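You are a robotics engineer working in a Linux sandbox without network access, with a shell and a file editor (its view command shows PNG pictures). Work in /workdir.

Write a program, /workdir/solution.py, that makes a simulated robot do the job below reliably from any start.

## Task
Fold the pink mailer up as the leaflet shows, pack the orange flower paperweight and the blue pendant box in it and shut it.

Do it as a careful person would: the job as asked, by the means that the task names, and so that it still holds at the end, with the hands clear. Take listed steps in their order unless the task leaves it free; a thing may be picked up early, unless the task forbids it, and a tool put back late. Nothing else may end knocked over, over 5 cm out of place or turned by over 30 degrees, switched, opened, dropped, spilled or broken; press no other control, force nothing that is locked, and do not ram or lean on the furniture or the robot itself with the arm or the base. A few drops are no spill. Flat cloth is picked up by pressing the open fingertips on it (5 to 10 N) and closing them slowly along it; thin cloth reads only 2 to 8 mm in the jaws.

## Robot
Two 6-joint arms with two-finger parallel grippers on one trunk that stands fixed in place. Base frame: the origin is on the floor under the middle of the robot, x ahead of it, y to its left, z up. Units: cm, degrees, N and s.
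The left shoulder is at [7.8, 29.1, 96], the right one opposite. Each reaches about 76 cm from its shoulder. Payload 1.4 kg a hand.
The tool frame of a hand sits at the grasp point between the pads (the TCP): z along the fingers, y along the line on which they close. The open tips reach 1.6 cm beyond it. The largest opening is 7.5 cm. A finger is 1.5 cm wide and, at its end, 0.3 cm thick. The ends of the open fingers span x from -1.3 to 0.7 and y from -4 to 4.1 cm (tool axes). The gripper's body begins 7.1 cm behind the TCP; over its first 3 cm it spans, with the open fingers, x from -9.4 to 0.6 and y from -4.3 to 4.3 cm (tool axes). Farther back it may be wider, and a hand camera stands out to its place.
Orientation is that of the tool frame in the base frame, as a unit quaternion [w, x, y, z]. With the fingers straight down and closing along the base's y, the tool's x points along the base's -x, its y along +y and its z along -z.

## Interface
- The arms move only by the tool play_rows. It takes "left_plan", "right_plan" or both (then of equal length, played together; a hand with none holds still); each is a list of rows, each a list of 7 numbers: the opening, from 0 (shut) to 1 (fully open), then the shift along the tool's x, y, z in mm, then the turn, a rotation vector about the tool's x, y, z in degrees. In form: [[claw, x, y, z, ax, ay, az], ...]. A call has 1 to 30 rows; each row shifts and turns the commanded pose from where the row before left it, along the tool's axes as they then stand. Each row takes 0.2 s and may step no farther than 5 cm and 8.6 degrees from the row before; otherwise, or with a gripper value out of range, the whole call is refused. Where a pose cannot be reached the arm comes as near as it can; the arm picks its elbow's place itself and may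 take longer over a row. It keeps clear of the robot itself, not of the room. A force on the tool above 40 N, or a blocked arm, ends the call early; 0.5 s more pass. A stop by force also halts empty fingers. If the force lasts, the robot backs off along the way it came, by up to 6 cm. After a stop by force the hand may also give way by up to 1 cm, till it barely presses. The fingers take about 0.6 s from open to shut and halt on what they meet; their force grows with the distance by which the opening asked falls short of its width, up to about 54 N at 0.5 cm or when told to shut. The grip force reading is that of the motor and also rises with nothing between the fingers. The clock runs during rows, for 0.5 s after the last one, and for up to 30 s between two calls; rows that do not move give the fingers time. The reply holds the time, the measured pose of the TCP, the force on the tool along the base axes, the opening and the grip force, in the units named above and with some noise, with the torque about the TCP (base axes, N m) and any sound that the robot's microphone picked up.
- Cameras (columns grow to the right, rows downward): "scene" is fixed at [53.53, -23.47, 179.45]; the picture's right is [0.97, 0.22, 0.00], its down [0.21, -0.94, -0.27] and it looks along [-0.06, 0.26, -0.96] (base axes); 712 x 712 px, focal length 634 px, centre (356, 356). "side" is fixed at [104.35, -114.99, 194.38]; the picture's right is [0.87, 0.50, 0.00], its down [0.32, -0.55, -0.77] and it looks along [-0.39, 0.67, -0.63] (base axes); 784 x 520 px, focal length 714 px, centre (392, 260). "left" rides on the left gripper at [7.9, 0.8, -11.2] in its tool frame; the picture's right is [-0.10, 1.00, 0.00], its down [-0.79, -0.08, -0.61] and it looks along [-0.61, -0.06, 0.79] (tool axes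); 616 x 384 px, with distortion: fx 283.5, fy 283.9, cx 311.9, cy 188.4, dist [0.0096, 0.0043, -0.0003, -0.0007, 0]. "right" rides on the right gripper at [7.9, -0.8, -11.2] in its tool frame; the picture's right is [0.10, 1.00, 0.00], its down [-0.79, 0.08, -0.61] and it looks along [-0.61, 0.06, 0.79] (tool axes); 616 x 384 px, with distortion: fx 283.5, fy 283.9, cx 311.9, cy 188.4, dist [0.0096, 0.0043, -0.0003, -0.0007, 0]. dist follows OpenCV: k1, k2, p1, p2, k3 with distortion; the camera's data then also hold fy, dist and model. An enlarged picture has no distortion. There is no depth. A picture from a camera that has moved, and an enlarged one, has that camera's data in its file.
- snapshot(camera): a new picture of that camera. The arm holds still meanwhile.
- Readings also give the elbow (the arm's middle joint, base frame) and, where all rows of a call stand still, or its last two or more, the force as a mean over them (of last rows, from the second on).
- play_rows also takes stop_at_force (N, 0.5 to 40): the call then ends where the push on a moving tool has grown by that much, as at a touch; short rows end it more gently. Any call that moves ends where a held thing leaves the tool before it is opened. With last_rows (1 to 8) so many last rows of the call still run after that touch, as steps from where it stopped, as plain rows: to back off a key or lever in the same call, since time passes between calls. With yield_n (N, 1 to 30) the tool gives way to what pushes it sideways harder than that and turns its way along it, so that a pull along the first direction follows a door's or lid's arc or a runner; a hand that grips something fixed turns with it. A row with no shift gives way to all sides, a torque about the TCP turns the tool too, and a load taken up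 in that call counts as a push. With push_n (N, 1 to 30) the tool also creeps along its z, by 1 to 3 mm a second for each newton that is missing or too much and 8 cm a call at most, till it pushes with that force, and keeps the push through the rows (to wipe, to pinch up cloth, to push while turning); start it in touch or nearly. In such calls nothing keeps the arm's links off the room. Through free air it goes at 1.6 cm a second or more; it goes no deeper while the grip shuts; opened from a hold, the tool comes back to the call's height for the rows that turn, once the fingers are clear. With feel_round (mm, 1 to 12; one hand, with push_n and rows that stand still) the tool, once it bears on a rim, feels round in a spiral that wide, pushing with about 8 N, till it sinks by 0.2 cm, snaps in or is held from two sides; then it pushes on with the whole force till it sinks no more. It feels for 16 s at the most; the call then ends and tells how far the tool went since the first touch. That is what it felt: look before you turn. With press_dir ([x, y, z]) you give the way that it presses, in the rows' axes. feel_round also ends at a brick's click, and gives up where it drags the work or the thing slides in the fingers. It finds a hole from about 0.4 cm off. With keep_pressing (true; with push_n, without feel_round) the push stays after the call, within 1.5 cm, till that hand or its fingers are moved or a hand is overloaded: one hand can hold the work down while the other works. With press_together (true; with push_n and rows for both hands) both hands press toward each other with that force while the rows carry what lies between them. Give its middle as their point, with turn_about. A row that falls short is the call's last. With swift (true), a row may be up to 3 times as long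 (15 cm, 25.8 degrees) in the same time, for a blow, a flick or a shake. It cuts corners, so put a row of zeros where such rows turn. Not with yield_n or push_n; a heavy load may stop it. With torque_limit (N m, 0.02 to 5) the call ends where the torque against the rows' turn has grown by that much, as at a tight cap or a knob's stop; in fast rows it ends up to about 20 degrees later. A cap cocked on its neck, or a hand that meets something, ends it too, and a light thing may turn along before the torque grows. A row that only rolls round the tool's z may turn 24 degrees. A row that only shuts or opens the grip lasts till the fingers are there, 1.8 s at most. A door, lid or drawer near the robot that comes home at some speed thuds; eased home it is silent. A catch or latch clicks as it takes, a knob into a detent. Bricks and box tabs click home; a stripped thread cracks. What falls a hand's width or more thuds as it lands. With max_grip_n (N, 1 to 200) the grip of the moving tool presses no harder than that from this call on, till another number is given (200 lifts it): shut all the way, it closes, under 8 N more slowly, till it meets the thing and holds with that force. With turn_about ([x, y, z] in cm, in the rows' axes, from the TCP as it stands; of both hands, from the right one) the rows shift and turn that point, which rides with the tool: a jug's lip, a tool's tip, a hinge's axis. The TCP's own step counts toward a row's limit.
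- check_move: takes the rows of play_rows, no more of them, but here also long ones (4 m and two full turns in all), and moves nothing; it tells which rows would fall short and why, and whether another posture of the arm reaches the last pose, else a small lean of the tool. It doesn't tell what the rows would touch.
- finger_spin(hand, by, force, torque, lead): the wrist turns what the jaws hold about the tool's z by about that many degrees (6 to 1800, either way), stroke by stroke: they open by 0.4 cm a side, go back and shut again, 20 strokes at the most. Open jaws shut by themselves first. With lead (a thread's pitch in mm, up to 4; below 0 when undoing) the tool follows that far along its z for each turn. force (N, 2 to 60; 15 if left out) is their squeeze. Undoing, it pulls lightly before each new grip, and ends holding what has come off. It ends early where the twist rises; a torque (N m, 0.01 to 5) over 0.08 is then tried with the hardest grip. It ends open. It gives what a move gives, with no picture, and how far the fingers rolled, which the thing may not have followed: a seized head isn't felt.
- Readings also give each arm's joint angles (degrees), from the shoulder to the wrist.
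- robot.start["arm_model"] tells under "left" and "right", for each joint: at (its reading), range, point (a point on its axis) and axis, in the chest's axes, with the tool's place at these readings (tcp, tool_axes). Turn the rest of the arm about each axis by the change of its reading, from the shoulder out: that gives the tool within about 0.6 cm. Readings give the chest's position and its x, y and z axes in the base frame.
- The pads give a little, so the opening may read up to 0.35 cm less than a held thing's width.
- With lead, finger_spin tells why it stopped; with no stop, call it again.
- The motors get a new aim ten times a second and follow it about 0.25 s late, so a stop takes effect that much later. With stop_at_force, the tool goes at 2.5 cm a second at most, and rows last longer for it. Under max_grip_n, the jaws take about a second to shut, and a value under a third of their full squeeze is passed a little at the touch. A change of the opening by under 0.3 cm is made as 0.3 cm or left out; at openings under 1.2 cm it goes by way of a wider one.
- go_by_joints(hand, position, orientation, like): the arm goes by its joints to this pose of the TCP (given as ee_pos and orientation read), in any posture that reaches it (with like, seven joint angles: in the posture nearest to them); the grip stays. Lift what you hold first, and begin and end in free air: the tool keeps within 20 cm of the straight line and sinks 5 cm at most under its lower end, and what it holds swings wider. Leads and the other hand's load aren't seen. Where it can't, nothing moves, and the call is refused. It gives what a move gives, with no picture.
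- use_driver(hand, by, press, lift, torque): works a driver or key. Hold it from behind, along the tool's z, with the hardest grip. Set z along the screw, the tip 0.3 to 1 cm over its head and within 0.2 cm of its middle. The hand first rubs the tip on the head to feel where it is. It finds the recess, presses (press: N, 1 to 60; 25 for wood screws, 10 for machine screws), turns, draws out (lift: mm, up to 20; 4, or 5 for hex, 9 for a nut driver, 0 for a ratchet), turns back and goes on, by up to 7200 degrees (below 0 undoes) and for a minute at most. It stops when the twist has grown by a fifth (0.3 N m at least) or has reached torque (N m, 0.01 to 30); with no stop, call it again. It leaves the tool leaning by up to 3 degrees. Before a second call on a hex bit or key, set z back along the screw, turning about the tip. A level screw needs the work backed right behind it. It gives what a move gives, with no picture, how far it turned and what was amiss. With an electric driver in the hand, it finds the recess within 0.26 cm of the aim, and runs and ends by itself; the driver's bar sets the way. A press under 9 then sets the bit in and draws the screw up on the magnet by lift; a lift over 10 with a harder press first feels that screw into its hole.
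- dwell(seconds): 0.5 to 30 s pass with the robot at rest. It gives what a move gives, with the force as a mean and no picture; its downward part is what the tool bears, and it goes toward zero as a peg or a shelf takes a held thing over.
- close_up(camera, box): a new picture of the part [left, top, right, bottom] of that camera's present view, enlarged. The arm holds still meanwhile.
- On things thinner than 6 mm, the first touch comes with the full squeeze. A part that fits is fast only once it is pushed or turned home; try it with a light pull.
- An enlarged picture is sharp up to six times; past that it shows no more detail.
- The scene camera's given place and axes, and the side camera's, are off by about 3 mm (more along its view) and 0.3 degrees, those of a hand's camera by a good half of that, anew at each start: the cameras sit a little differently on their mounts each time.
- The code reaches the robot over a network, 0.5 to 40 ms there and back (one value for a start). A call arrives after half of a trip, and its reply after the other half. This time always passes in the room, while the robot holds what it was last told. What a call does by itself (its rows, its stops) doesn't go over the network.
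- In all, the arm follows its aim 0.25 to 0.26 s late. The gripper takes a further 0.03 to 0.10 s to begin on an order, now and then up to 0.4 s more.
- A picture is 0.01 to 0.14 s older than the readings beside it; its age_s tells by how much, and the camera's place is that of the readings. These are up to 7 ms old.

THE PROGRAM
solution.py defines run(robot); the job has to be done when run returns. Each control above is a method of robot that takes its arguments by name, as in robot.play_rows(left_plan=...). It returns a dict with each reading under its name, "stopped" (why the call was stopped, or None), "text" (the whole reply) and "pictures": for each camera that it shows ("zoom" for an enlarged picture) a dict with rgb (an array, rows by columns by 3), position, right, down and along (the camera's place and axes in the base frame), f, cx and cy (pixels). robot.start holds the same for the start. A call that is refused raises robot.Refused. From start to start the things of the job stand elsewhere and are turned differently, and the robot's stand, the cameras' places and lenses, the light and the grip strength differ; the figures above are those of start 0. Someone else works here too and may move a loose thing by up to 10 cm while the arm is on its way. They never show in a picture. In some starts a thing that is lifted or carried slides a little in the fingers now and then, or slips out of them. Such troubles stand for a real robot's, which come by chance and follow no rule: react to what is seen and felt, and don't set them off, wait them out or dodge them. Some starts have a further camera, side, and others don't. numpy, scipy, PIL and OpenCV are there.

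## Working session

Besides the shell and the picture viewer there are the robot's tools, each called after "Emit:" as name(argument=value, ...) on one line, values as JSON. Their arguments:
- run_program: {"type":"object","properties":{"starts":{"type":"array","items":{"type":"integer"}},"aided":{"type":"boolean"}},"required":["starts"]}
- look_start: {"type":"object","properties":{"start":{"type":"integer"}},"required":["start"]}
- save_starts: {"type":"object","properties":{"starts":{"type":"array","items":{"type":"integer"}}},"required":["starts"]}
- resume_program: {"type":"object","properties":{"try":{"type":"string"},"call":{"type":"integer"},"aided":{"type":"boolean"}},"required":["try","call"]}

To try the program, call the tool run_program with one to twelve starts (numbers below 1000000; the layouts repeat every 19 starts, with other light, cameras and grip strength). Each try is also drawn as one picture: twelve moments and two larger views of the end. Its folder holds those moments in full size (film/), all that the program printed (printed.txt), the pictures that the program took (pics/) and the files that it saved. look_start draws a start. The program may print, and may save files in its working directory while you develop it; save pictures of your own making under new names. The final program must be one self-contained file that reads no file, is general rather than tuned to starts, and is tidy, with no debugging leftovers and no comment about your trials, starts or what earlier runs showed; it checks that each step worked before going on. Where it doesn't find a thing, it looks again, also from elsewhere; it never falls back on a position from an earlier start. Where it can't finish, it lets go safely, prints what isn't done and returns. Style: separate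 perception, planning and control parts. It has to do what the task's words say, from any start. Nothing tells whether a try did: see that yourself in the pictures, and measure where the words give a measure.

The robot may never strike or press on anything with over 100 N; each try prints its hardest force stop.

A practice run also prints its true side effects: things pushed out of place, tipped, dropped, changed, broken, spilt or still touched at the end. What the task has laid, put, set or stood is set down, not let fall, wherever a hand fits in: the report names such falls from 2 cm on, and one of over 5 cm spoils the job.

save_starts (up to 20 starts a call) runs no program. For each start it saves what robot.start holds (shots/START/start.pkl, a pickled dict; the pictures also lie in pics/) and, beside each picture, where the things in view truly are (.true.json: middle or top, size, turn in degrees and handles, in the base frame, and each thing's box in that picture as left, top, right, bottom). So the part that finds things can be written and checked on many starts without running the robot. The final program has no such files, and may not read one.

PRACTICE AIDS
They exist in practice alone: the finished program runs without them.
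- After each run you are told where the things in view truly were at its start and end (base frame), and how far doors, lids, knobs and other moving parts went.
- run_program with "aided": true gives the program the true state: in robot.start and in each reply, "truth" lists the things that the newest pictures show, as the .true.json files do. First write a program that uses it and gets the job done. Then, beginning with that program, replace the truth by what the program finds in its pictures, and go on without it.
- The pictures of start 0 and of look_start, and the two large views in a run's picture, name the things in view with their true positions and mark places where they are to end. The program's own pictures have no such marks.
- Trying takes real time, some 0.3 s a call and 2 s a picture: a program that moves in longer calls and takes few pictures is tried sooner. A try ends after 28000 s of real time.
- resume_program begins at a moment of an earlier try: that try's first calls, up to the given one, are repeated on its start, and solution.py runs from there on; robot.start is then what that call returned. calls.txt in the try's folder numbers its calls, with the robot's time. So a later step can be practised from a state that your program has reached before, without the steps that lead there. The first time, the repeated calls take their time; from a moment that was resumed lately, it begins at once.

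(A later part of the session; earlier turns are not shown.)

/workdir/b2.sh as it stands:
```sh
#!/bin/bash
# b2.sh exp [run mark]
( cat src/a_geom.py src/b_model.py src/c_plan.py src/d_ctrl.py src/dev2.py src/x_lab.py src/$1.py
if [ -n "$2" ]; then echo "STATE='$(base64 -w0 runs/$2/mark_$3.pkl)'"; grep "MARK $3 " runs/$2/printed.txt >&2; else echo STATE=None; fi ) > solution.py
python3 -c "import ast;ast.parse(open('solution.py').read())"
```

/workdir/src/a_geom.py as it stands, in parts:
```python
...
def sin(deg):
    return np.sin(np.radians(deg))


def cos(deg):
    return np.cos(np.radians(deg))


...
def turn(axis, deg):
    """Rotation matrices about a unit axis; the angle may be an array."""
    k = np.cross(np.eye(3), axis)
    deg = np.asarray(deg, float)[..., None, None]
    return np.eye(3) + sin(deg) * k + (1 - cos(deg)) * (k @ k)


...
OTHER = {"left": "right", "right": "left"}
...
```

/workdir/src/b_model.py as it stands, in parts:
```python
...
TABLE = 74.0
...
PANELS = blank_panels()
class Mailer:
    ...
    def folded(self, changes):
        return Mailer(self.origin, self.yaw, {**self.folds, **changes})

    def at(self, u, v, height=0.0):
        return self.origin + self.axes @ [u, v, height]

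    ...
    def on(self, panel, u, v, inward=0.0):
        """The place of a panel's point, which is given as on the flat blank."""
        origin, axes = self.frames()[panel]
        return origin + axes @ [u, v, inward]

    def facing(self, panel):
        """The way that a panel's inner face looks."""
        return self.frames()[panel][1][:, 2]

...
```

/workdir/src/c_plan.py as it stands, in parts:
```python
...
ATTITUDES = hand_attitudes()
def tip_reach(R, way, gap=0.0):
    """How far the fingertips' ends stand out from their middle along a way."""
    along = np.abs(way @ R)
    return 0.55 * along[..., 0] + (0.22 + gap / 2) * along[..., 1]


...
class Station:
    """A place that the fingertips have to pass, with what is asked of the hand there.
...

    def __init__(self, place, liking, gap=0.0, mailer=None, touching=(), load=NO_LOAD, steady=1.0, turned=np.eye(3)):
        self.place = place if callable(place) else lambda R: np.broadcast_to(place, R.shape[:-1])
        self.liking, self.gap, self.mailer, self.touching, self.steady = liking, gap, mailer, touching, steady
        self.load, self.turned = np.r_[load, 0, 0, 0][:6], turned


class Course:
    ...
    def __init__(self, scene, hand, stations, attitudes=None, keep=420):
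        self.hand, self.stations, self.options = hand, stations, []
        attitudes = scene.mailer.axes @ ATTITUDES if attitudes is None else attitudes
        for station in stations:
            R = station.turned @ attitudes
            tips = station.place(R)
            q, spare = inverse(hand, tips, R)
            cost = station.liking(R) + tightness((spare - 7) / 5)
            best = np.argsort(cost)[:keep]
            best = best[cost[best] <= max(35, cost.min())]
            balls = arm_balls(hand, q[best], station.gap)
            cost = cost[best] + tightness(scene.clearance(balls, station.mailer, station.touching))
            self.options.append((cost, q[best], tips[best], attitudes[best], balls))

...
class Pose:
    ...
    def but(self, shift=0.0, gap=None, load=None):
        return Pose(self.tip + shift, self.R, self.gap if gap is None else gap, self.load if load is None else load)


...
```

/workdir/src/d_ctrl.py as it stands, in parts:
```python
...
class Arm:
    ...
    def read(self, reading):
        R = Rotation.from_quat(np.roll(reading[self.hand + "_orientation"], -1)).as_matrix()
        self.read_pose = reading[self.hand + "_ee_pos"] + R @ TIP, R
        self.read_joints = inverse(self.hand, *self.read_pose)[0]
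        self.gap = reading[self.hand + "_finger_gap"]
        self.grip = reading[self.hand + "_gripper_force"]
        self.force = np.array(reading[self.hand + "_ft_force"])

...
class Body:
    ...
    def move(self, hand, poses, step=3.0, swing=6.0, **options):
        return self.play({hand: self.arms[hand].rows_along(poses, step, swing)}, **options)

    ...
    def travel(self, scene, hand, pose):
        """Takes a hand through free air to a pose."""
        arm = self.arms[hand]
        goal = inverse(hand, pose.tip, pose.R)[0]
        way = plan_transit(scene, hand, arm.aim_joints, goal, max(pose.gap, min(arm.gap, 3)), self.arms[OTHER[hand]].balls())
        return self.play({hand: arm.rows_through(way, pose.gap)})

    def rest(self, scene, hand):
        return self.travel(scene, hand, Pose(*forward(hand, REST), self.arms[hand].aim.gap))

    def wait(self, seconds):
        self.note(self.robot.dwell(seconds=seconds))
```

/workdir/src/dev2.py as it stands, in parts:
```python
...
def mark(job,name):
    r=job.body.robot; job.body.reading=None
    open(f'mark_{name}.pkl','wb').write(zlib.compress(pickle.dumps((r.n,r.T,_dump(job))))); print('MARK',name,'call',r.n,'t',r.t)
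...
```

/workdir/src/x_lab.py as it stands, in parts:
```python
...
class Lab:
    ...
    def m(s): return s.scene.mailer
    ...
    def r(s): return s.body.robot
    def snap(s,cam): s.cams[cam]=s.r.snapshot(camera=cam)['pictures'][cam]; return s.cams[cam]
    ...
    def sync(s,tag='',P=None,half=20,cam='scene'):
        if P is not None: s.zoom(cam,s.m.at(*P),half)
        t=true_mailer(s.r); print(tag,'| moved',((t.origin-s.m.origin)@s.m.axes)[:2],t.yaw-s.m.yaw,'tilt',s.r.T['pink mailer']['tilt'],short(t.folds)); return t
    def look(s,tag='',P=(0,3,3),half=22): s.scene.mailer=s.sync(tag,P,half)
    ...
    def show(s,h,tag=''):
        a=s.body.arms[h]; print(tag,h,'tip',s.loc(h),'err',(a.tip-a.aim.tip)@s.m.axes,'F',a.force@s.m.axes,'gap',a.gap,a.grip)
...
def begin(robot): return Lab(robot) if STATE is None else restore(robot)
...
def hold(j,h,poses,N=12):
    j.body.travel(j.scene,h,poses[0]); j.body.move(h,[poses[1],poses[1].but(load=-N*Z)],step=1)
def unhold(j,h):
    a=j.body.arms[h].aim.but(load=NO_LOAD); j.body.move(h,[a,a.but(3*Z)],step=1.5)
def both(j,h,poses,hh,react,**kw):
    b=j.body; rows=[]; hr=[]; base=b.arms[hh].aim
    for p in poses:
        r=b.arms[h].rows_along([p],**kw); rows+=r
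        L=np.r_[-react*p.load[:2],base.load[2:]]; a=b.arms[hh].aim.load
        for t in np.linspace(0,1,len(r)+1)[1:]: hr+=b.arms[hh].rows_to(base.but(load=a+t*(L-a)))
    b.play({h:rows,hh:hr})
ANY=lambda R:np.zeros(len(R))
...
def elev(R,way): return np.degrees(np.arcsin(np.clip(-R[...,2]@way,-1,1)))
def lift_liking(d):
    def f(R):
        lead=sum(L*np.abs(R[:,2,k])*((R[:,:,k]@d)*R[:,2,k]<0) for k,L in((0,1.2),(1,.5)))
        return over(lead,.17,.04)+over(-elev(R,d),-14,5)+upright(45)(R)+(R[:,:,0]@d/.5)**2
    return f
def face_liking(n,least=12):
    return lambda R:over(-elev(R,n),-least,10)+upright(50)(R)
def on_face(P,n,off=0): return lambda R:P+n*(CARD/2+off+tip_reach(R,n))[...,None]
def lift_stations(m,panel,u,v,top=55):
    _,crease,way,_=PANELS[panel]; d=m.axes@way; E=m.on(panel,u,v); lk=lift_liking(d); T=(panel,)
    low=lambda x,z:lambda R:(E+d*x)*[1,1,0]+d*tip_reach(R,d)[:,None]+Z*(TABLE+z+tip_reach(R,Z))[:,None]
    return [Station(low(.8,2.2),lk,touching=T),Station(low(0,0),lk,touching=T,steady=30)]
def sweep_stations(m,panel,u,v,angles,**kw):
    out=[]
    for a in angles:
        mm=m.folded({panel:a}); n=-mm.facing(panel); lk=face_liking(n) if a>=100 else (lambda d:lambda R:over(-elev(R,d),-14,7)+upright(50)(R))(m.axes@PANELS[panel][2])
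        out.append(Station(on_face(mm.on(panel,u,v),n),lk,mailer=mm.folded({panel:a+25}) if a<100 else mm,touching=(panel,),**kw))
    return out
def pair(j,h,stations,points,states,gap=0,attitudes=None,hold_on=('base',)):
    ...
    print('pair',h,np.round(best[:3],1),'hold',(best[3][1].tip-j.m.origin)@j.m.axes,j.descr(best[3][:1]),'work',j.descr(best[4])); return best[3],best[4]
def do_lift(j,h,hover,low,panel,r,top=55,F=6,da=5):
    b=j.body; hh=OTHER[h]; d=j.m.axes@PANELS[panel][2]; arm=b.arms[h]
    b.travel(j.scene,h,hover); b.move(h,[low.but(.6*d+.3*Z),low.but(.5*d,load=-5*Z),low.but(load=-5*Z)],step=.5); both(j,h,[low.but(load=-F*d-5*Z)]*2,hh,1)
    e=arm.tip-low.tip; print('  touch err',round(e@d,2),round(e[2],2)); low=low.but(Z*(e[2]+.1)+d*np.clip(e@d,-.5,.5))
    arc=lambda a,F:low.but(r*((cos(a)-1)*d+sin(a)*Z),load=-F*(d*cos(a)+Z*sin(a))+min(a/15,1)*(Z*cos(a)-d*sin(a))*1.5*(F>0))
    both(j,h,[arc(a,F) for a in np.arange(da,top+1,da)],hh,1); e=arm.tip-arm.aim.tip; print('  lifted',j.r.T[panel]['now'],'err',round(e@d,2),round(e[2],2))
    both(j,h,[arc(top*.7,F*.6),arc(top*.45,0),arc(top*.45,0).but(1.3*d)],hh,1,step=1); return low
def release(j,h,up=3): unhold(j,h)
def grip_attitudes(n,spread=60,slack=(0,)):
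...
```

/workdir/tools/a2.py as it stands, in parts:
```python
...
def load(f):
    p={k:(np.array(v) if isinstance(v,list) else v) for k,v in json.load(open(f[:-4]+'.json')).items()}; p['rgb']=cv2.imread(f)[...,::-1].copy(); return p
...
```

View /workdir/start0/pics/000_scene.png

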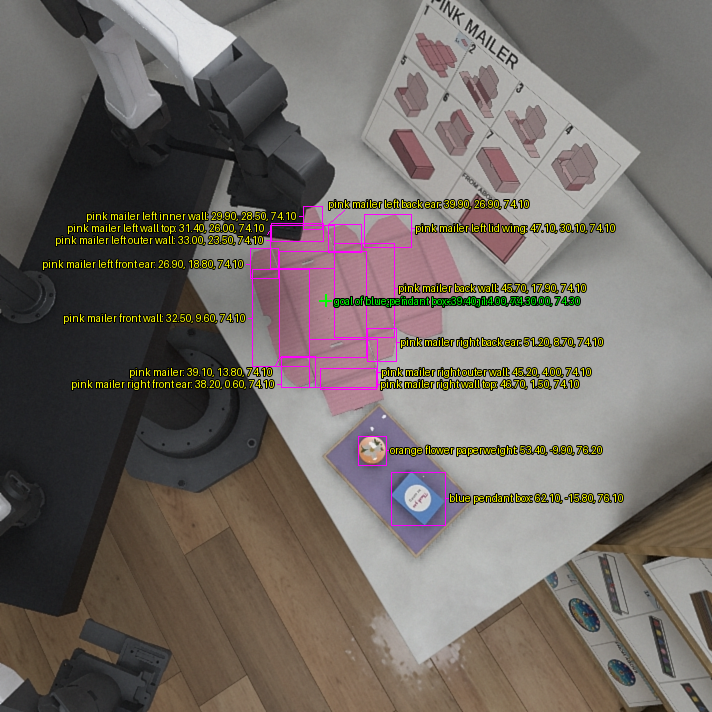

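View /workdir/pics/top.png

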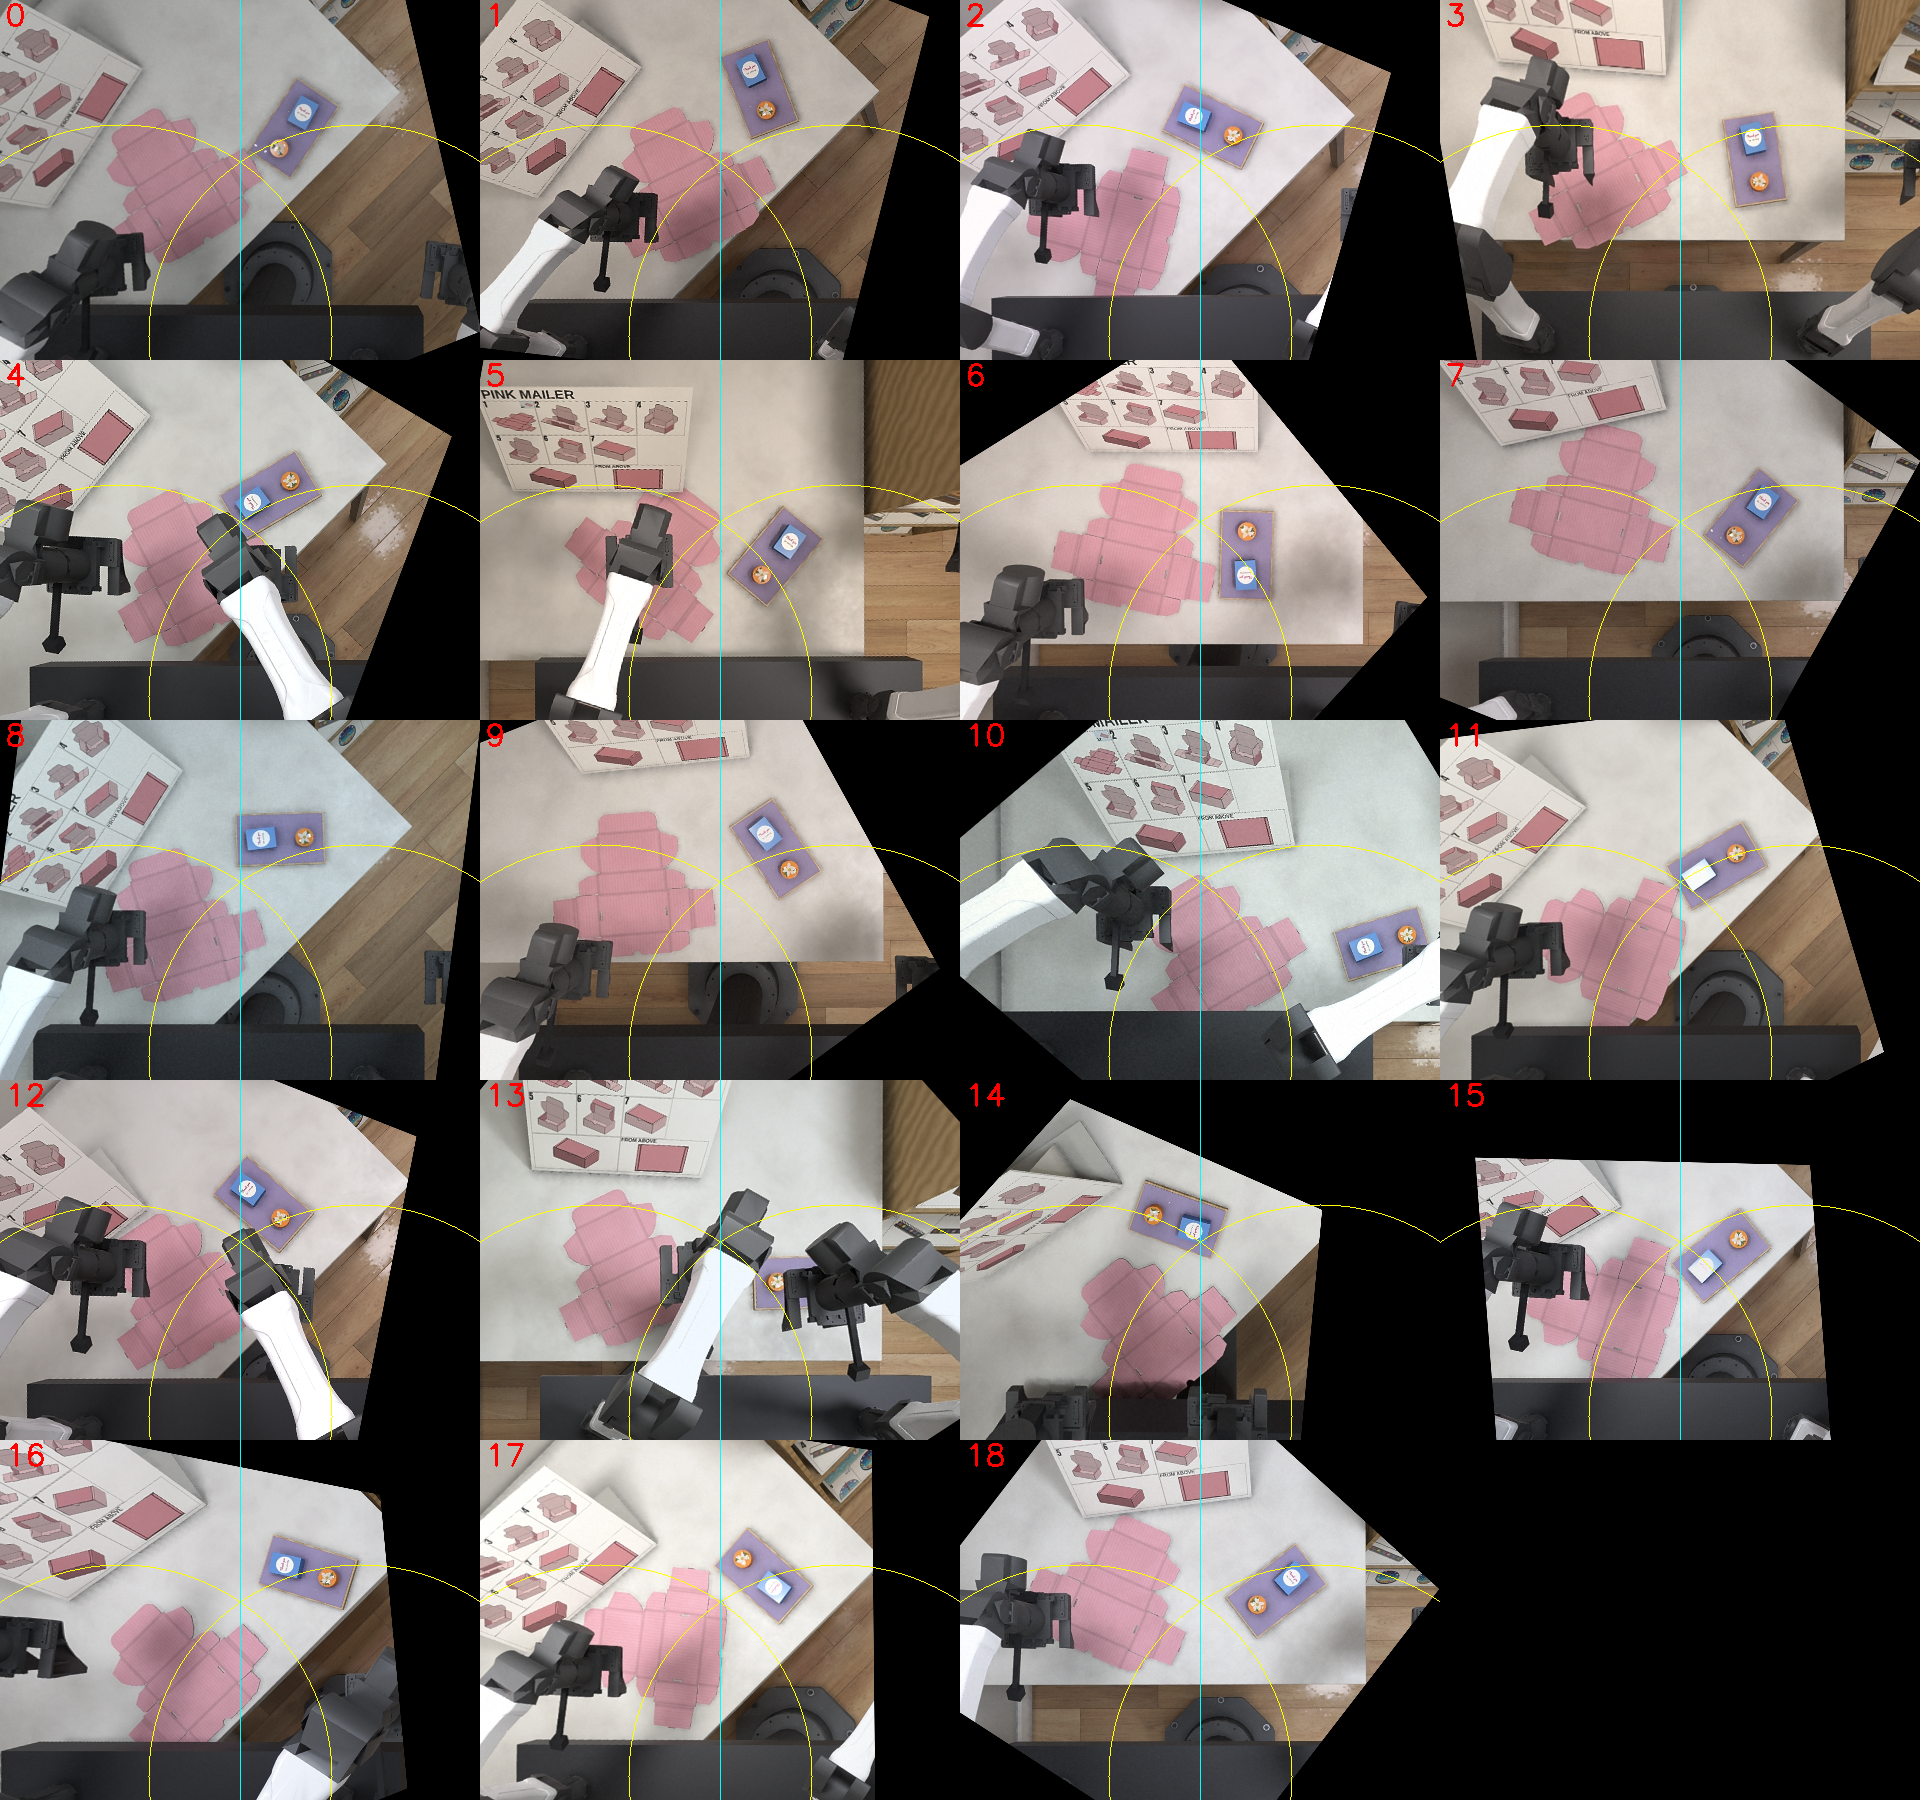

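```bash
cd /workdir && ls pics runs && python3 -c "
import json
t=json.load(open('shots/0/pics/000_scene.true.json'))
for x in (t if isinstance(t,list) else t.get('things',t)): print(x)
" | cut -c1-420
```

```text
pics:
flat.png
leaf.png
m.png
mont0.png
mont12.png
mont18.png
mont6.png
o0.png
o1.png
o2.png
o3.png
top.png

runs:
002_start1
003_start9
004_start18
004_start9
005_start9
006_start9
007_start9
008_start8
009_start8
010_start8
011_start8
012_start8
013_start8
014_start8
015_start8
016_start0
017_start9
018_start9
019_start9
020_start9
021_start9
022_start9
{'name': 'pink mailer', 'centre': [39.1, 13.8, 74.1], 'size': [17.6, 10.3, 0.3], 'yaw': -58.0, 'tilt': 0, 'foot_top_z': [74.0, 74.3], 'box': [279, 251, 366, 357]}
{'name': 'orange flower paperweight', 'centre': [53.4, -9.9, 76.2], 'size': [4.4, 4.4, 2.2], 'yaw': -124.0, 'tilt': 0, 'foot_top_z': [75.1, 77.3], 'box': [358, 436, 386, 465]}
{'name': 'pink mailer inside', 'top': [39.4, 14.0, 74.3], 'size': [13.2, 7.6], 'yaw': -58.0}
{'name': 'blue pendant box', 'centre': [62.1, -15.8, 76.1], 'size': [5.0, 7.0, 2.0], 'yaw': -119.0, 'tilt': 0, 'foot_top_z': [75.1, 77.1], 'box': [391, 472, 445, 525]}
{'name': 'pink mailer left front ear', 'centre': [26.9, 18.8, 74.1], 'handles': [[26.3, 20.5, 74.1]], 'moves': 'turns', 'axis': [0.85, 0.53, 0.0], 'pivot': [27.9, 16.8, 74.1], 'now': -0.0, 'shut_open': [90.0, 0.0], 'box': [250, 248, 278, 278]}
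{'name': 'pink mailer front wall', 'centre': [32.5, 9.6, 74.1], 'moves': 'turns', 'axis': [-0.53, 0.85, 0.0], 'pivot': [34.7, 11.0, 74.1], 'now': 0.0, 'shut_open': [90.0, 0.0], 'box': [252, 269, 309, 366]}
{'name': 'pink mailer left outer wall', 'centre': [33.0, 23.5, 74.1], 'moves': 'turns', 'axis': [0.85, 0.53, 0.0], 'pivot': [34.4, 21.2, 74.1], 'now': -0.0, 'shut_open': [90.0, 0.0], 'box': [270, 225, 334, 268]}
{'name': 'pink mailer left wall top', 'centre': [31.4, 26.0, 74.1], 'moves': 'turns', 'axis': [0.85, 0.53, 0.0], 'pivot': [31.6, 25.7, 74.1], 'now': -0.0, 'shut_open': [90.0, 0.0], 'box': [271, 223, 323, 241]}
{'name': 'pink mailer left inner wall', 'centre': [29.9, 28.5, 74.1], 'handles': [[28.9, 30.1, 74.1]], 'moves': 'turns', 'axis': [0.85, 0.53, 0.0], 'pivot': [31.2, 26.3, 74.1], 'now': -0.0, 'shut_open': [90.0, 0.0], 'box': [303, 206, 322, 229]}
{'name': 'pink mailer left back ear', 'centre': [39.9, 26.9, 74.1], 'handles': [[38.6, 28.2, 74.1]], 'moves': 'turns', 'axis': [0.85, 0.53, 0.0], 'pivot': [41.2, 25.1, 74.1], 'now': 0.0, 'shut_open': [90.0, 0.0], 'box': [328, 224, 361, 252]}
{'name': 'pink mailer back wall', 'centre': [45.7, 17.9, 74.1], 'moves': 'turns', 'axis': [0.53, -0.85, 0.0], 'pivot': [43.4, 16.5, 74.1], 'now': -0.0, 'shut_open': [90.0, 0.0], 'box': [334, 243, 394, 337]}
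{'name': 'pink mailer right front ear', 'centre': [38.2, 0.6, 74.1], 'handles': [[39.5, -0.6, 74.1]], 'moves': 'turns', 'axis': [-0.85, -0.53, 0.0], 'pivot': [36.9, 2.4, 74.1], 'now': -0.0, 'shut_open': [90.0, 0.0], 'box': [281, 356, 315, 387]}
{'name': 'pink mailer right outer wall', 'centre': [45.2, 4.0, 74.1], 'moves': 'turns', 'axis': [-0.85, -0.53, 0.0], 'pivot': [43.7, 6.3, 74.1], 'now': -0.0, 'shut_open': [90.0, 0.0], 'box': [309, 339, 377, 387]}
{'name': 'pink mailer right wall top', 'centre': [46.7, 1.5, 74.1], 'moves': 'turns', 'axis': [-0.85, -0.53, 0.0], 'pivot': [46.5, 1.8, 74.1], 'now': -0.0, 'shut_open': [90.0, 0.0], 'box': [320, 368, 376, 389]}
{'name': 'pink mailer left lid wing', 'centre': [47.1, 30.1, 74.1], 'handles': [[47.2, 32.1, 74.1]], 'moves': 'turns', 'axis': [0.85, 0.53, 0.0], 'pivot': [47.9, 28.4, 74.1], 'now': 0.0, 'shut_open': [90.0, 0.0], 'box': [364, 214, 411, 247]}
{'name': 'pink mailer right back ear', 'centre': [51.2, 8.7, 74.1], 'handles': [[51.8, 7.1, 74.1]], 'moves': 'turns', 'axis': [-0.85, -0.53, 0.0], 'pivot': [50.2, 10.7, 74.1], 'now': 0.0, 'shut_open': [90.0, 0.0], 'box': [367, 328, 396, 361]}
```

View /workdir/pics/leaf.png

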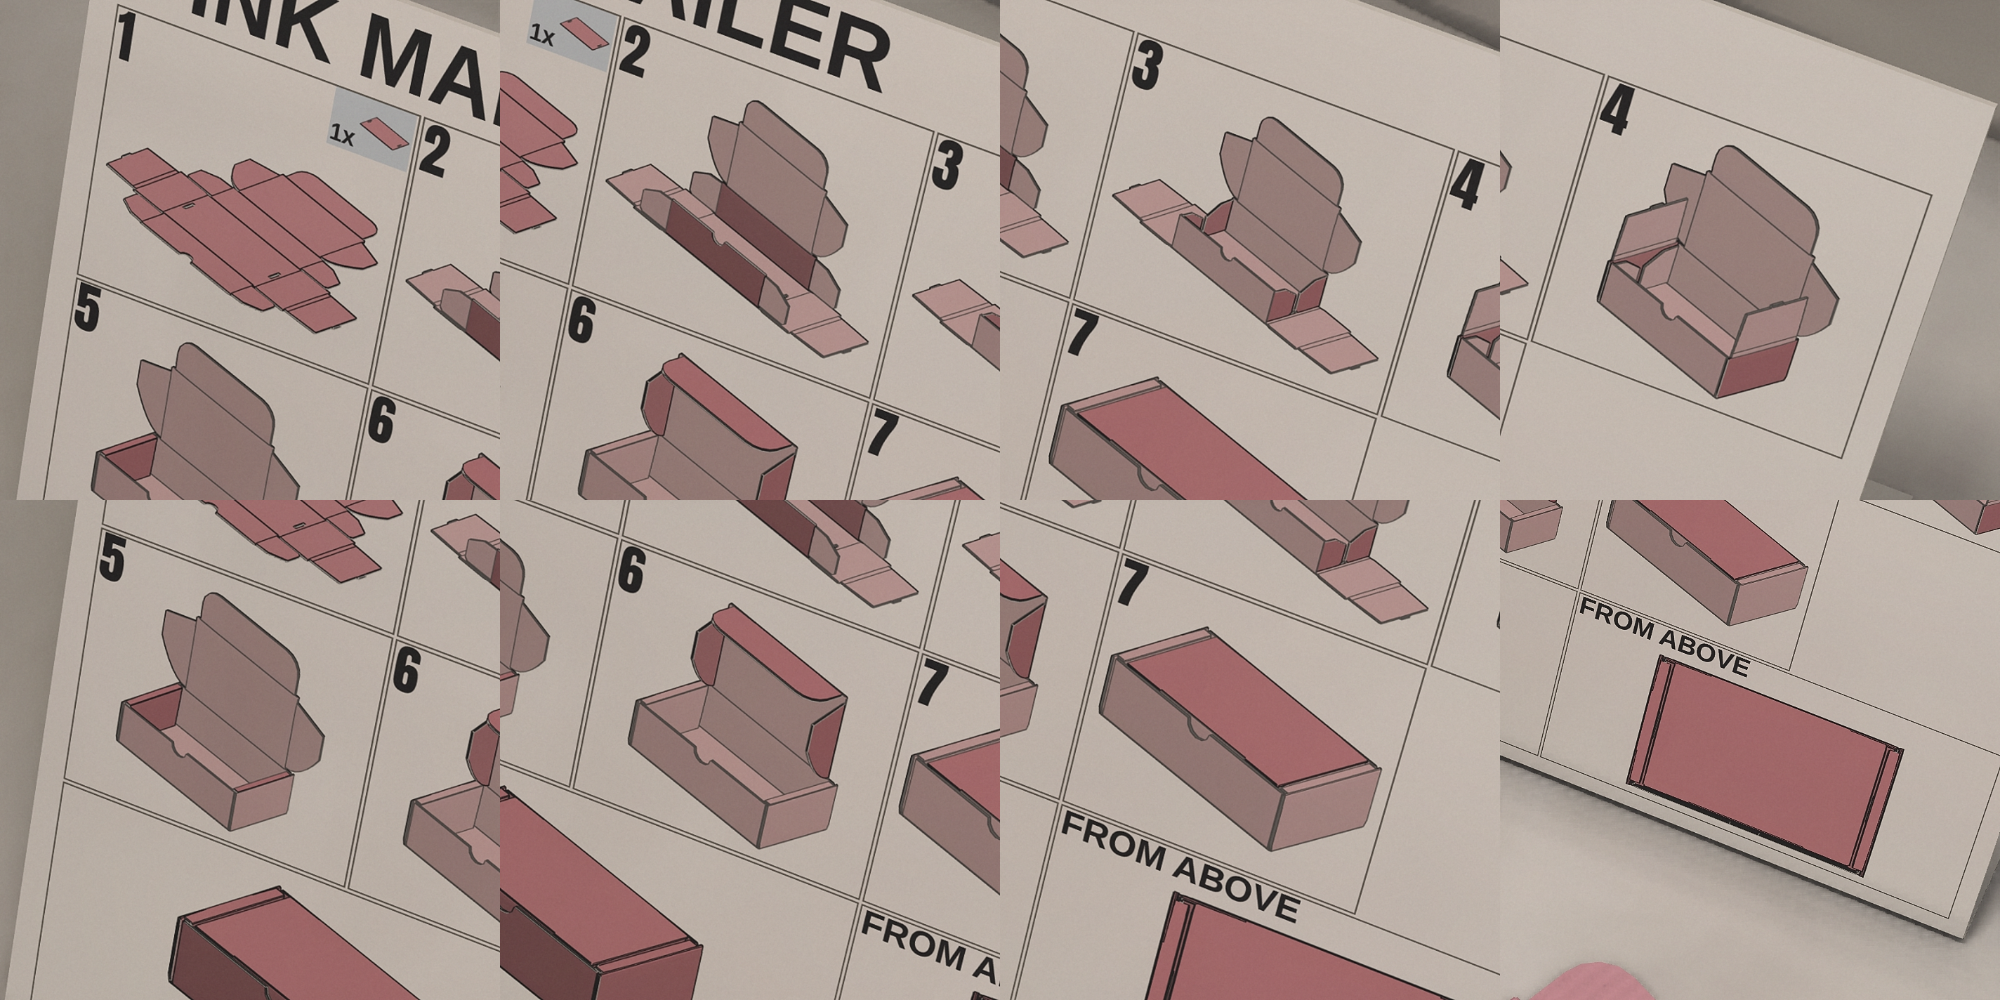

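View /workdir/pics/flat.png

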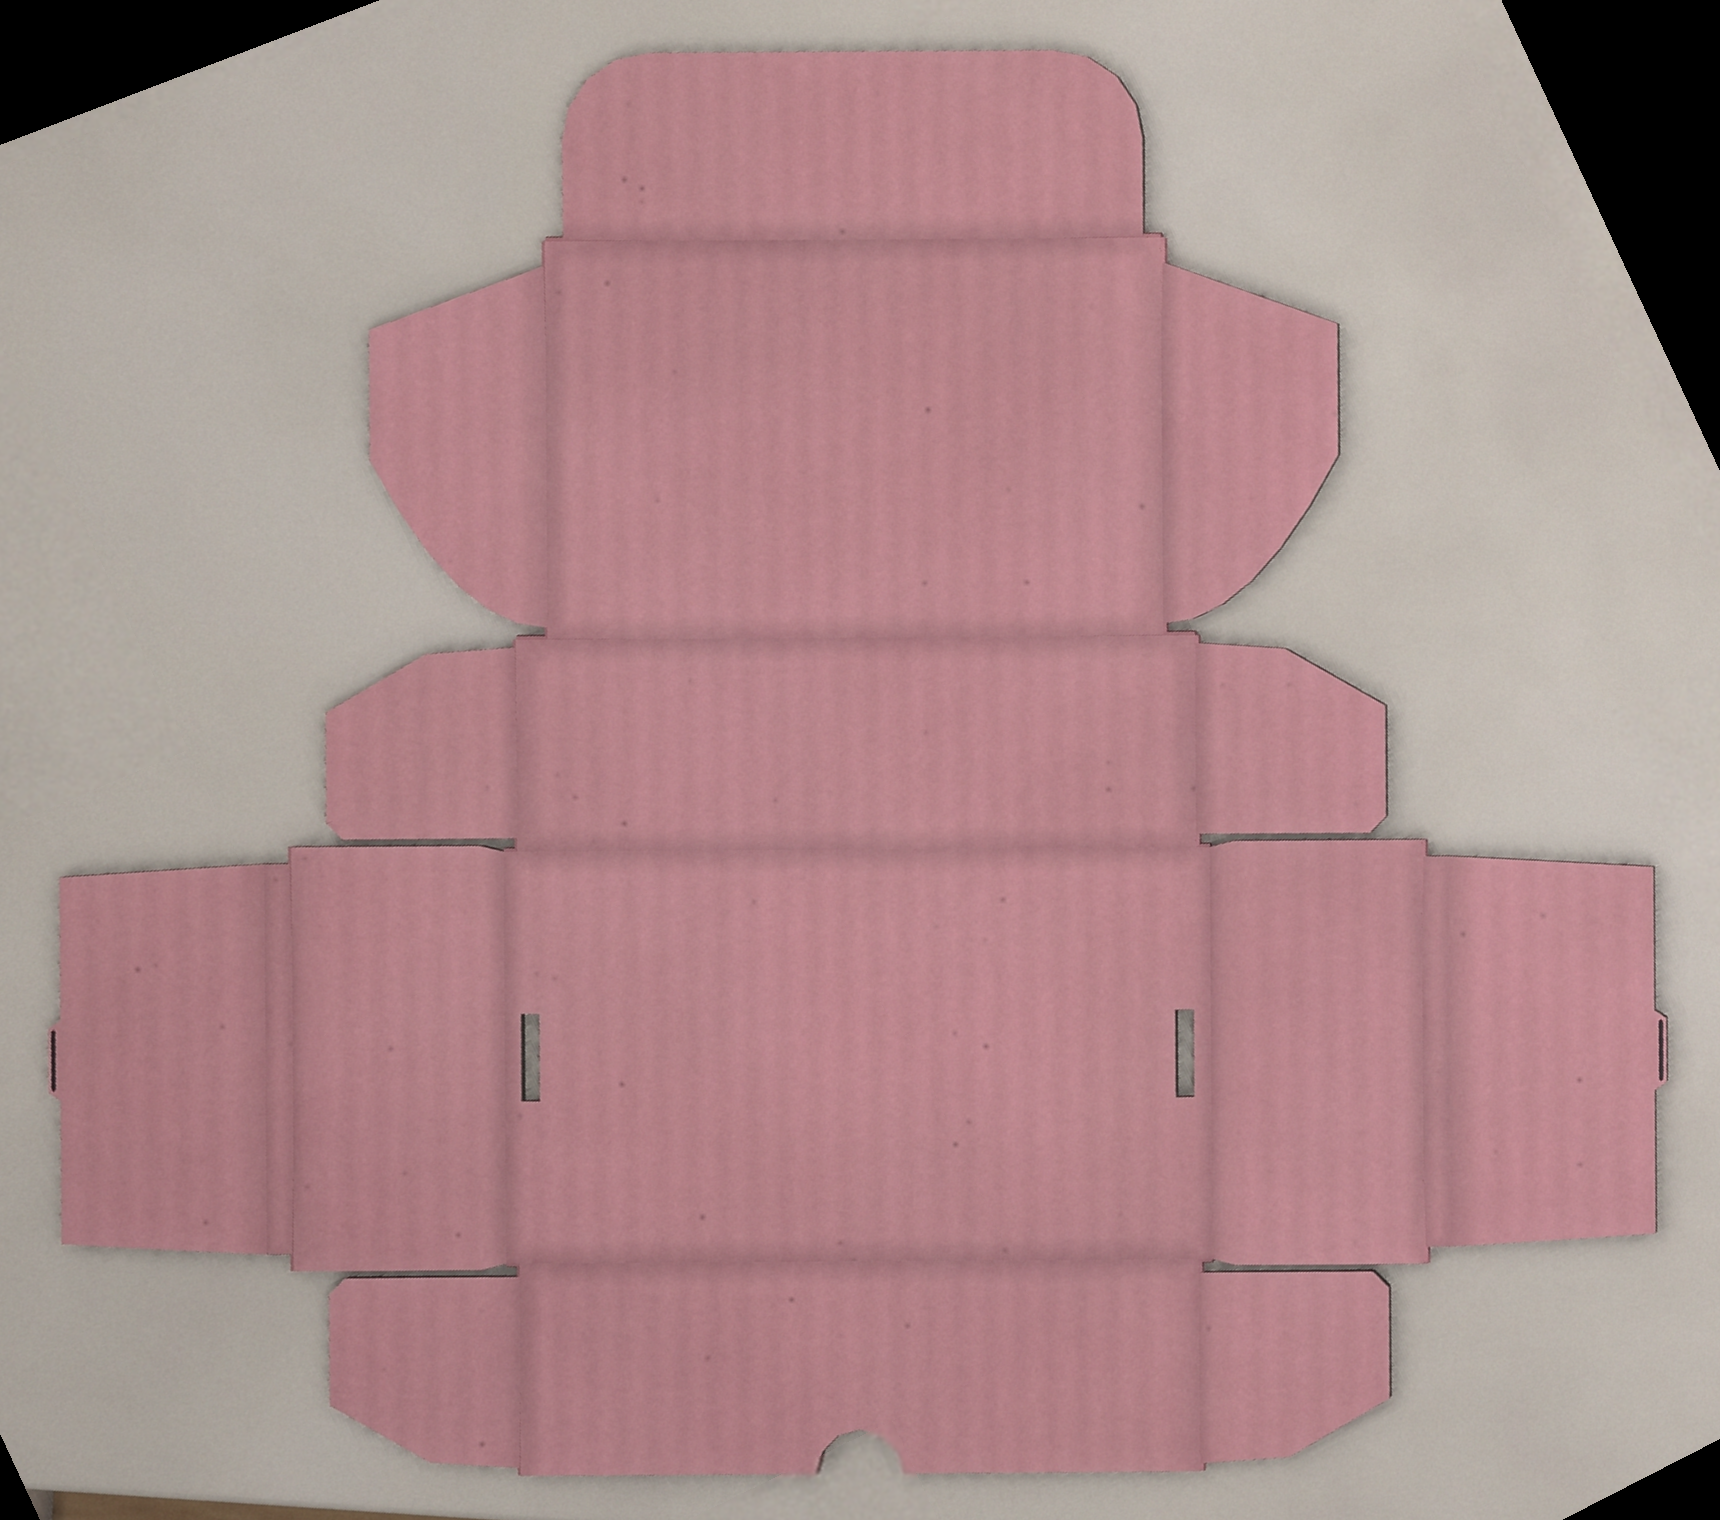

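```bash
cd /workdir && cat src/e11.py && python3 - <<'E'
import re
s=open('src/x_lab.py').read()
a=s.index('def lift_liking'); b=s.index('def face_liking')
s=s[:a]+'''def lift_attitudes(d,tilts=(4,8),turns=(0,)):
    ax=np.cross(d,Z); return np.array([turn(Z,w)@turn(ax,-t)@np.c_[x,np.cross(-Z,x),-Z] for t in tilts for w in turns for x in (ax,-ax)])
'''+s[b:]
a=s.index('def lift_stations'); b=s.index('def sweep_stations')
s=s[:a]+'''def lift_stations(m,panel,u,v):
    _,crease,way,_=PANELS[panel]; d=m.axes@way; E=m.on(panel,u,v); T=(panel,); A=lift_attitudes(d,(6,))
    low=lambda x,z:lambda R:(E+d*x)*[1,1,0]+d*tip_reach(R,d)[:,None]+Z*(TABLE+z+tip_reach(R,Z))[:,None]
    return [Station(low(1.2,2),ANY,touching=T,attitudes=A),Station(low(0,0),ANY,touching=T,steady=30,attitudes=A)]
'''+s[b:]
a=s.index('def do_lift'); b=s.index('def release')
s=s[:a]+'''def do_lift(j,h,hover,low,panel,r,top=45,F=7,da=4,fade=55,log=False):
    b=j.body; hh=OTHER[h]; d=j.m.axes@PANELS[panel][2]; arm=b.arms[h]
    def note(t): e=arm.tip-low.tip; print('  ',t,round(e@d,2),round(e[2],2),'ang',j.r.T[panel]['now'],'geo',round(np.degrees(np.arctan2(e[2],r+e@d))),round(np.hypot(e[2],r+e@d)-r,2))
    b.travel(j.scene,h,hover); b.move(h,[low.but(1.1*d+.3*Z),low.but(1.1*d-.7*Z)],step=.5); low=low.but(Z*(arm.tip-low.tip)[2])
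    b.move(h,[low.but(1.1*d),low.but(.2*d),low.but(-.7*d)],step=.3); both(j,h,[low.but(load=-F*d-1.5*Z)],hh,1); note('pre')
    arc=lambda a:low.but(r*((cos(a)-1)*d+sin(a)*Z),load=-d*max(F*(1-a/fade),1.5)+Z*(min(2,a/4)-F*max(1-a/fade,0)*sin(a)))
    A=np.arange(da,top+1,da)
    for part in (np.array_split(A,4) if log else [A]): both(j,h,[arc(a) for a in part],hh,1); note(part[-1])
    return low
'''+s[b:]
open('src/x_lab.py','w').write(s)
s=open('src/c_plan.py').read()
s=s.replace("steady=1.0, turned=np.eye(3)):","steady=1.0, turned=np.eye(3), attitudes=None):").replace("self.load, self.turned = np.r_[load, 0, 0, 0][:6], turned","self.load, self.turned, self.attitudes = np.r_[load, 0, 0, 0][:6], turned, attitudes")
s=s.replace("""        attitudes = scene.mailer.axes @ ATTITUDES if attitudes is None else attitudes
        for station in stations:
""","""        usual = scene.mailer.axes @ ATTITUDES if attitudes is None else attitudes
        for station in stations:
            attitudes = usual if station.attitudes is None else station.attitudes
""")
open('src/c_plan.py','w').write(s)
E
cat > src/e13.py <<'E'
def run(robot):
    j=begin(robot); b=j.body; j.snap('scene'); m=j.m; h='left'; hh='right'; p='front wall'
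    A=(70,100,130,150,164)
    st=lift_stations(m,p,-3,-10.37)+sweep_stations(m,p,-3,-9.3,A)
    hp,wp=pair(j,h,st,[m.at(u,v,.15) for u,v in((-1,2.5),(1,2.5),(3,2.5),(3,4))],[m,m.folded({p:164})])
    hold(j,hh,hp,18); do_lift(j,h,wp[0],wp[1],p,5.22,top=48,log=True)
    for a,q in zip(A,wp[2:]):
        n=m.folded({p:a}).facing(p); both(j,h,[q.but(load=2.5*n)],hh,1,step=1); j.sync(f'a{a}',(0,-3,2),9); j.show(h)
    b.wait(3); b.move(h,[wp[4],wp[3],wp[3].but(2*m.way(0,-1)+3*Z)],step=1.5); unhold(j,hh); b.rest(j.scene,h); j.look('F'); b.rest(j.scene,hh); j.look('F'); mark(j,'F')
E
./b2.sh e13 021_start9 flat
```

```text
def run(robot):
    j=begin(robot); b=j.body; j.snap('scene'); j.snap('left'); m=j.m; p='front wall'; h='left'; u=-4
    st=lift_stations(m,p,u,-10.37)+sweep_stations(m,p,u,-9.3,(15,45,75,105,135,163))
    hp,wp=pair(j,h,st,[m.on('base',uu,3) for uu in(0,2,4)],[m,m.folded({p:163})])
    hold(j,'right',hp,18); j.zoom('scene',m.at(0,-7),8); low=do_lift(j,h,wp[0],wp[1],p,5.22); j.sync('after lift')
    b.move(h,[wp[2].but(m.way(0,-2.2,-.3))]); b.move(h,wp[2:6],step=1.2); j.sync('105'); b.move(h,wp[6:],step=1); j.show(h); j.sync('163')
    b.move(h,[wp[-1].but(load=-5*Z)]*2); j.show(h); j.sync('163 pressed')
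    b.move(h,wp[-1:3:-1],step=1.5); j.sync('rest'); b.move(h,[wp[4].but(4*Z)]); unhold(j,'right'); j.look('F'); b.rest(j.scene,'right'); j.look('F')
    shift_by_wall(j,'left',(40,13),-60); j.look('shifted'); b.rest(j.scene,'left'); j.look('F'); mark(j,'F')MARK flat call 41 t 0
```

Emit:
resume_program(try="021_start9", call=41, aided=true)

```text
start 9: the program ran to its end; ended at 98 s after 28 calls; force stops 0; side effects: none; picture: runs/023_start9/film.png
truly, at the start (base frame, cm): pink mailer middle [41.8, 21.4, 74.1], turned -86.0 degrees; orange flower paperweight middle [52.8, -17.4, 76.2], turned -56.0 degrees; pink mailer inside top [42.2, 21.4, 74.3], turned -86.0 degrees; blue pendant box middle [61.5, -11.5, 76.1], turned -51.0 degrees; pink mailer front wall middle [34.1, 20.8, 74.1], turned to 0.0 degrees (shut 90.0, open 0.0); pink mailer left front ear middle [33.4, 31.5, 74.1], turned to -0.0 degrees (shut 90.0, open 0.0); pink mailer right front ear middle [35.0, 10.1, 74.1], turned to -0.0 degrees (shut 90.0, open 0.0); pink mailer left outer wall middle [41.0, 32.8, 74.1], turned to -0.0 degrees (shut 90.0, open 0.0); pink mailer right outer wall middle [42.7, 9.9, 74.1], turned to -0.0 degrees (shut 90.0, open 0.0); pink mailer left wall top middle [40.8, 35.8, 74.1], turned to -0.0 degrees (shut 90.0, open 0.0); pink mailer back wall middle [49.6, 21.9, 74.1], turned to -0.0 degrees (shut 90.0, open 0.0); pink mailer left inner wall middle [40.6, 38.7, 74.1], turned to -0.0 degrees (shut 90.0, open 0.0); pink mailer right wall top middle [42.9, 6.9, 74.1], turned to -0.0 degrees (shut 90.0, open 0.0); pink mailer left back ear middle [48.7, 32.6, 74.1], turned to 0.0 degrees (shut 90.0, open 0.0); pink mailer right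 back ear middle [50.3, 11.2, 74.1], turned to 0.0 degrees (shut 90.0, open 0.0); pink mailer right inner wall middle [43.1, 4.0, 74.1], turned to -0.0 degrees (shut 90.0, open 0.0)
truly, at the end (base frame, cm): pink mailer middle [43.8, 14.3, 74.2], turned -80.0 degrees; orange flower paperweight middle [52.8, -17.4, 76.2], turned -56.0 degrees; pink mailer inside top [44.2, 14.4, 74.3], turned -80.0 degrees; blue pendant box middle [61.5, -11.5, 76.1], turned -51.0 degrees; pink mailer left front ear middle [34.4, 23.6, 74.2], turned to -0.0 degrees (shut 90.0, open 0.0); pink mailer left inner wall middle [40.8, 31.5, 74.2], turned to -0.3 degrees (shut 90.0, open 0.0); pink mailer left wall top middle [41.3, 28.6, 74.2], turned to -0.3 degrees (shut 90.0, open 0.0); pink mailer left outer wall middle [41.8, 25.7, 74.2], turned to 0.3 degrees (shut 90.0, open 0.0); pink mailer front wall middle [36.1, 13.0, 74.2], turned to 0.4 degrees (shut 90.0, open 0.0); pink mailer left back ear middle [49.5, 26.2, 74.2], turned to -0.1 degrees (shut 90.0, open 0.0)
truly, parts that move: pink mailer front wall turns from 90 (shut) to 0 (open) degrees: 0 at the start, 0 to 5.2 on the way, 0.4 at the end; pink mailer left front ear turns from 90 (shut) to 0 (open) degrees: -0 at the start, -0 to -0 on the way, -0 at the end; pink mailer right front ear turns from 90 (shut) to 0 (open) degrees: -0 at the start, -0 to 0.1 on the way, 0.1 at the end; pink mailer left outer wall turns from 90 (shut) to 0 (open) degrees: -0 at the start, -0.2 to 0.3 on the way, 0.3 at the end; pink mailer right outer wall turns from 90 (shut) to 0 (open) degrees: -0 at the start, -0 to 1 on the way, 0 at the end; pink mailer left wall top turns from 90 (shut) to 0 (open) degrees: -0 at the start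, -0.3 to -0 on the way, -0.3 at the end; pink mailer back wall turns from 90 (shut) to 0 (open) degrees: -0 at the start, -0.2 to 0.7 on the way, -0.2 at the end; pink mailer left inner wall turns from 90 (shut) to 0 (open) degrees: -0 at the start, -0.3 to -0 on the way, -0.3 at the end
pair left [14.5 11.3  1.7] hold [3.   4.   0.57] 56@-11/x-95 work 6@-90/x-180 6@-90/x-180 16@-120/x179 16@-120/x179 16@-120/x179 16@-120/x179 16@-120/x179
   pre -0.04 0.14 ang 0.1 geo 2 -0.04
   12 -0.08 0.76 ang 5.2 geo 8 -0.02
   24 -2.89 2.89 ang 0.5 geo 51 -1.51
   36 -2.86 3.44 ang 0.5 geo 56 -1.05
   48 -3.01 4.18 ang 0.5 geo 62 -0.49
a70 | moved [0. 0.] 0.0 tilt 0 
 left tip [-3.3  -6.12  4.32] err [-0.3   0.81  0.4 ] F [ 4.06  3.45 -2.2 ] gap 0.0 38.3
a100 | moved [0. 0.] 0.0 tilt 0 
 left tip [-2.39 -3.21  4.87] err [0.61 1.59 0.57] F [-3.55 -5.16  0.9 ] gap 0.0 38.8
a130 | moved [0. 0.] 0.0 tilt 0 
 left tip [-2.63 -1.72  3.65] err [0.37 1.02 0.11] F [-3.06 -5.25  0.5 ] gap 0.0 38.1
a150 | moved [0. 0.] 0.0 tilt 0 
 left tip [-2.97 -1.27  2.14] err [ 0.03  0.43 -0.32] F [-3.14 -5.13  0.8 ] gap 0.0 38.2
a164 | moved [0. 0.] 0.0 tilt 0 
 left tip [-3.21 -1.63  0.97] err [-0.21 -0.41 -0.55] F [-2.76 -4.69  2.6 ] gap 0.0 37.9
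F | moved [-0.3   0.05] 0.0 tilt 0 RBE=1 RLW=1
F | moved [0. 0.] 0.0 tilt 0 RBE=1 RLW=1
MARK F call 69 t 0
```

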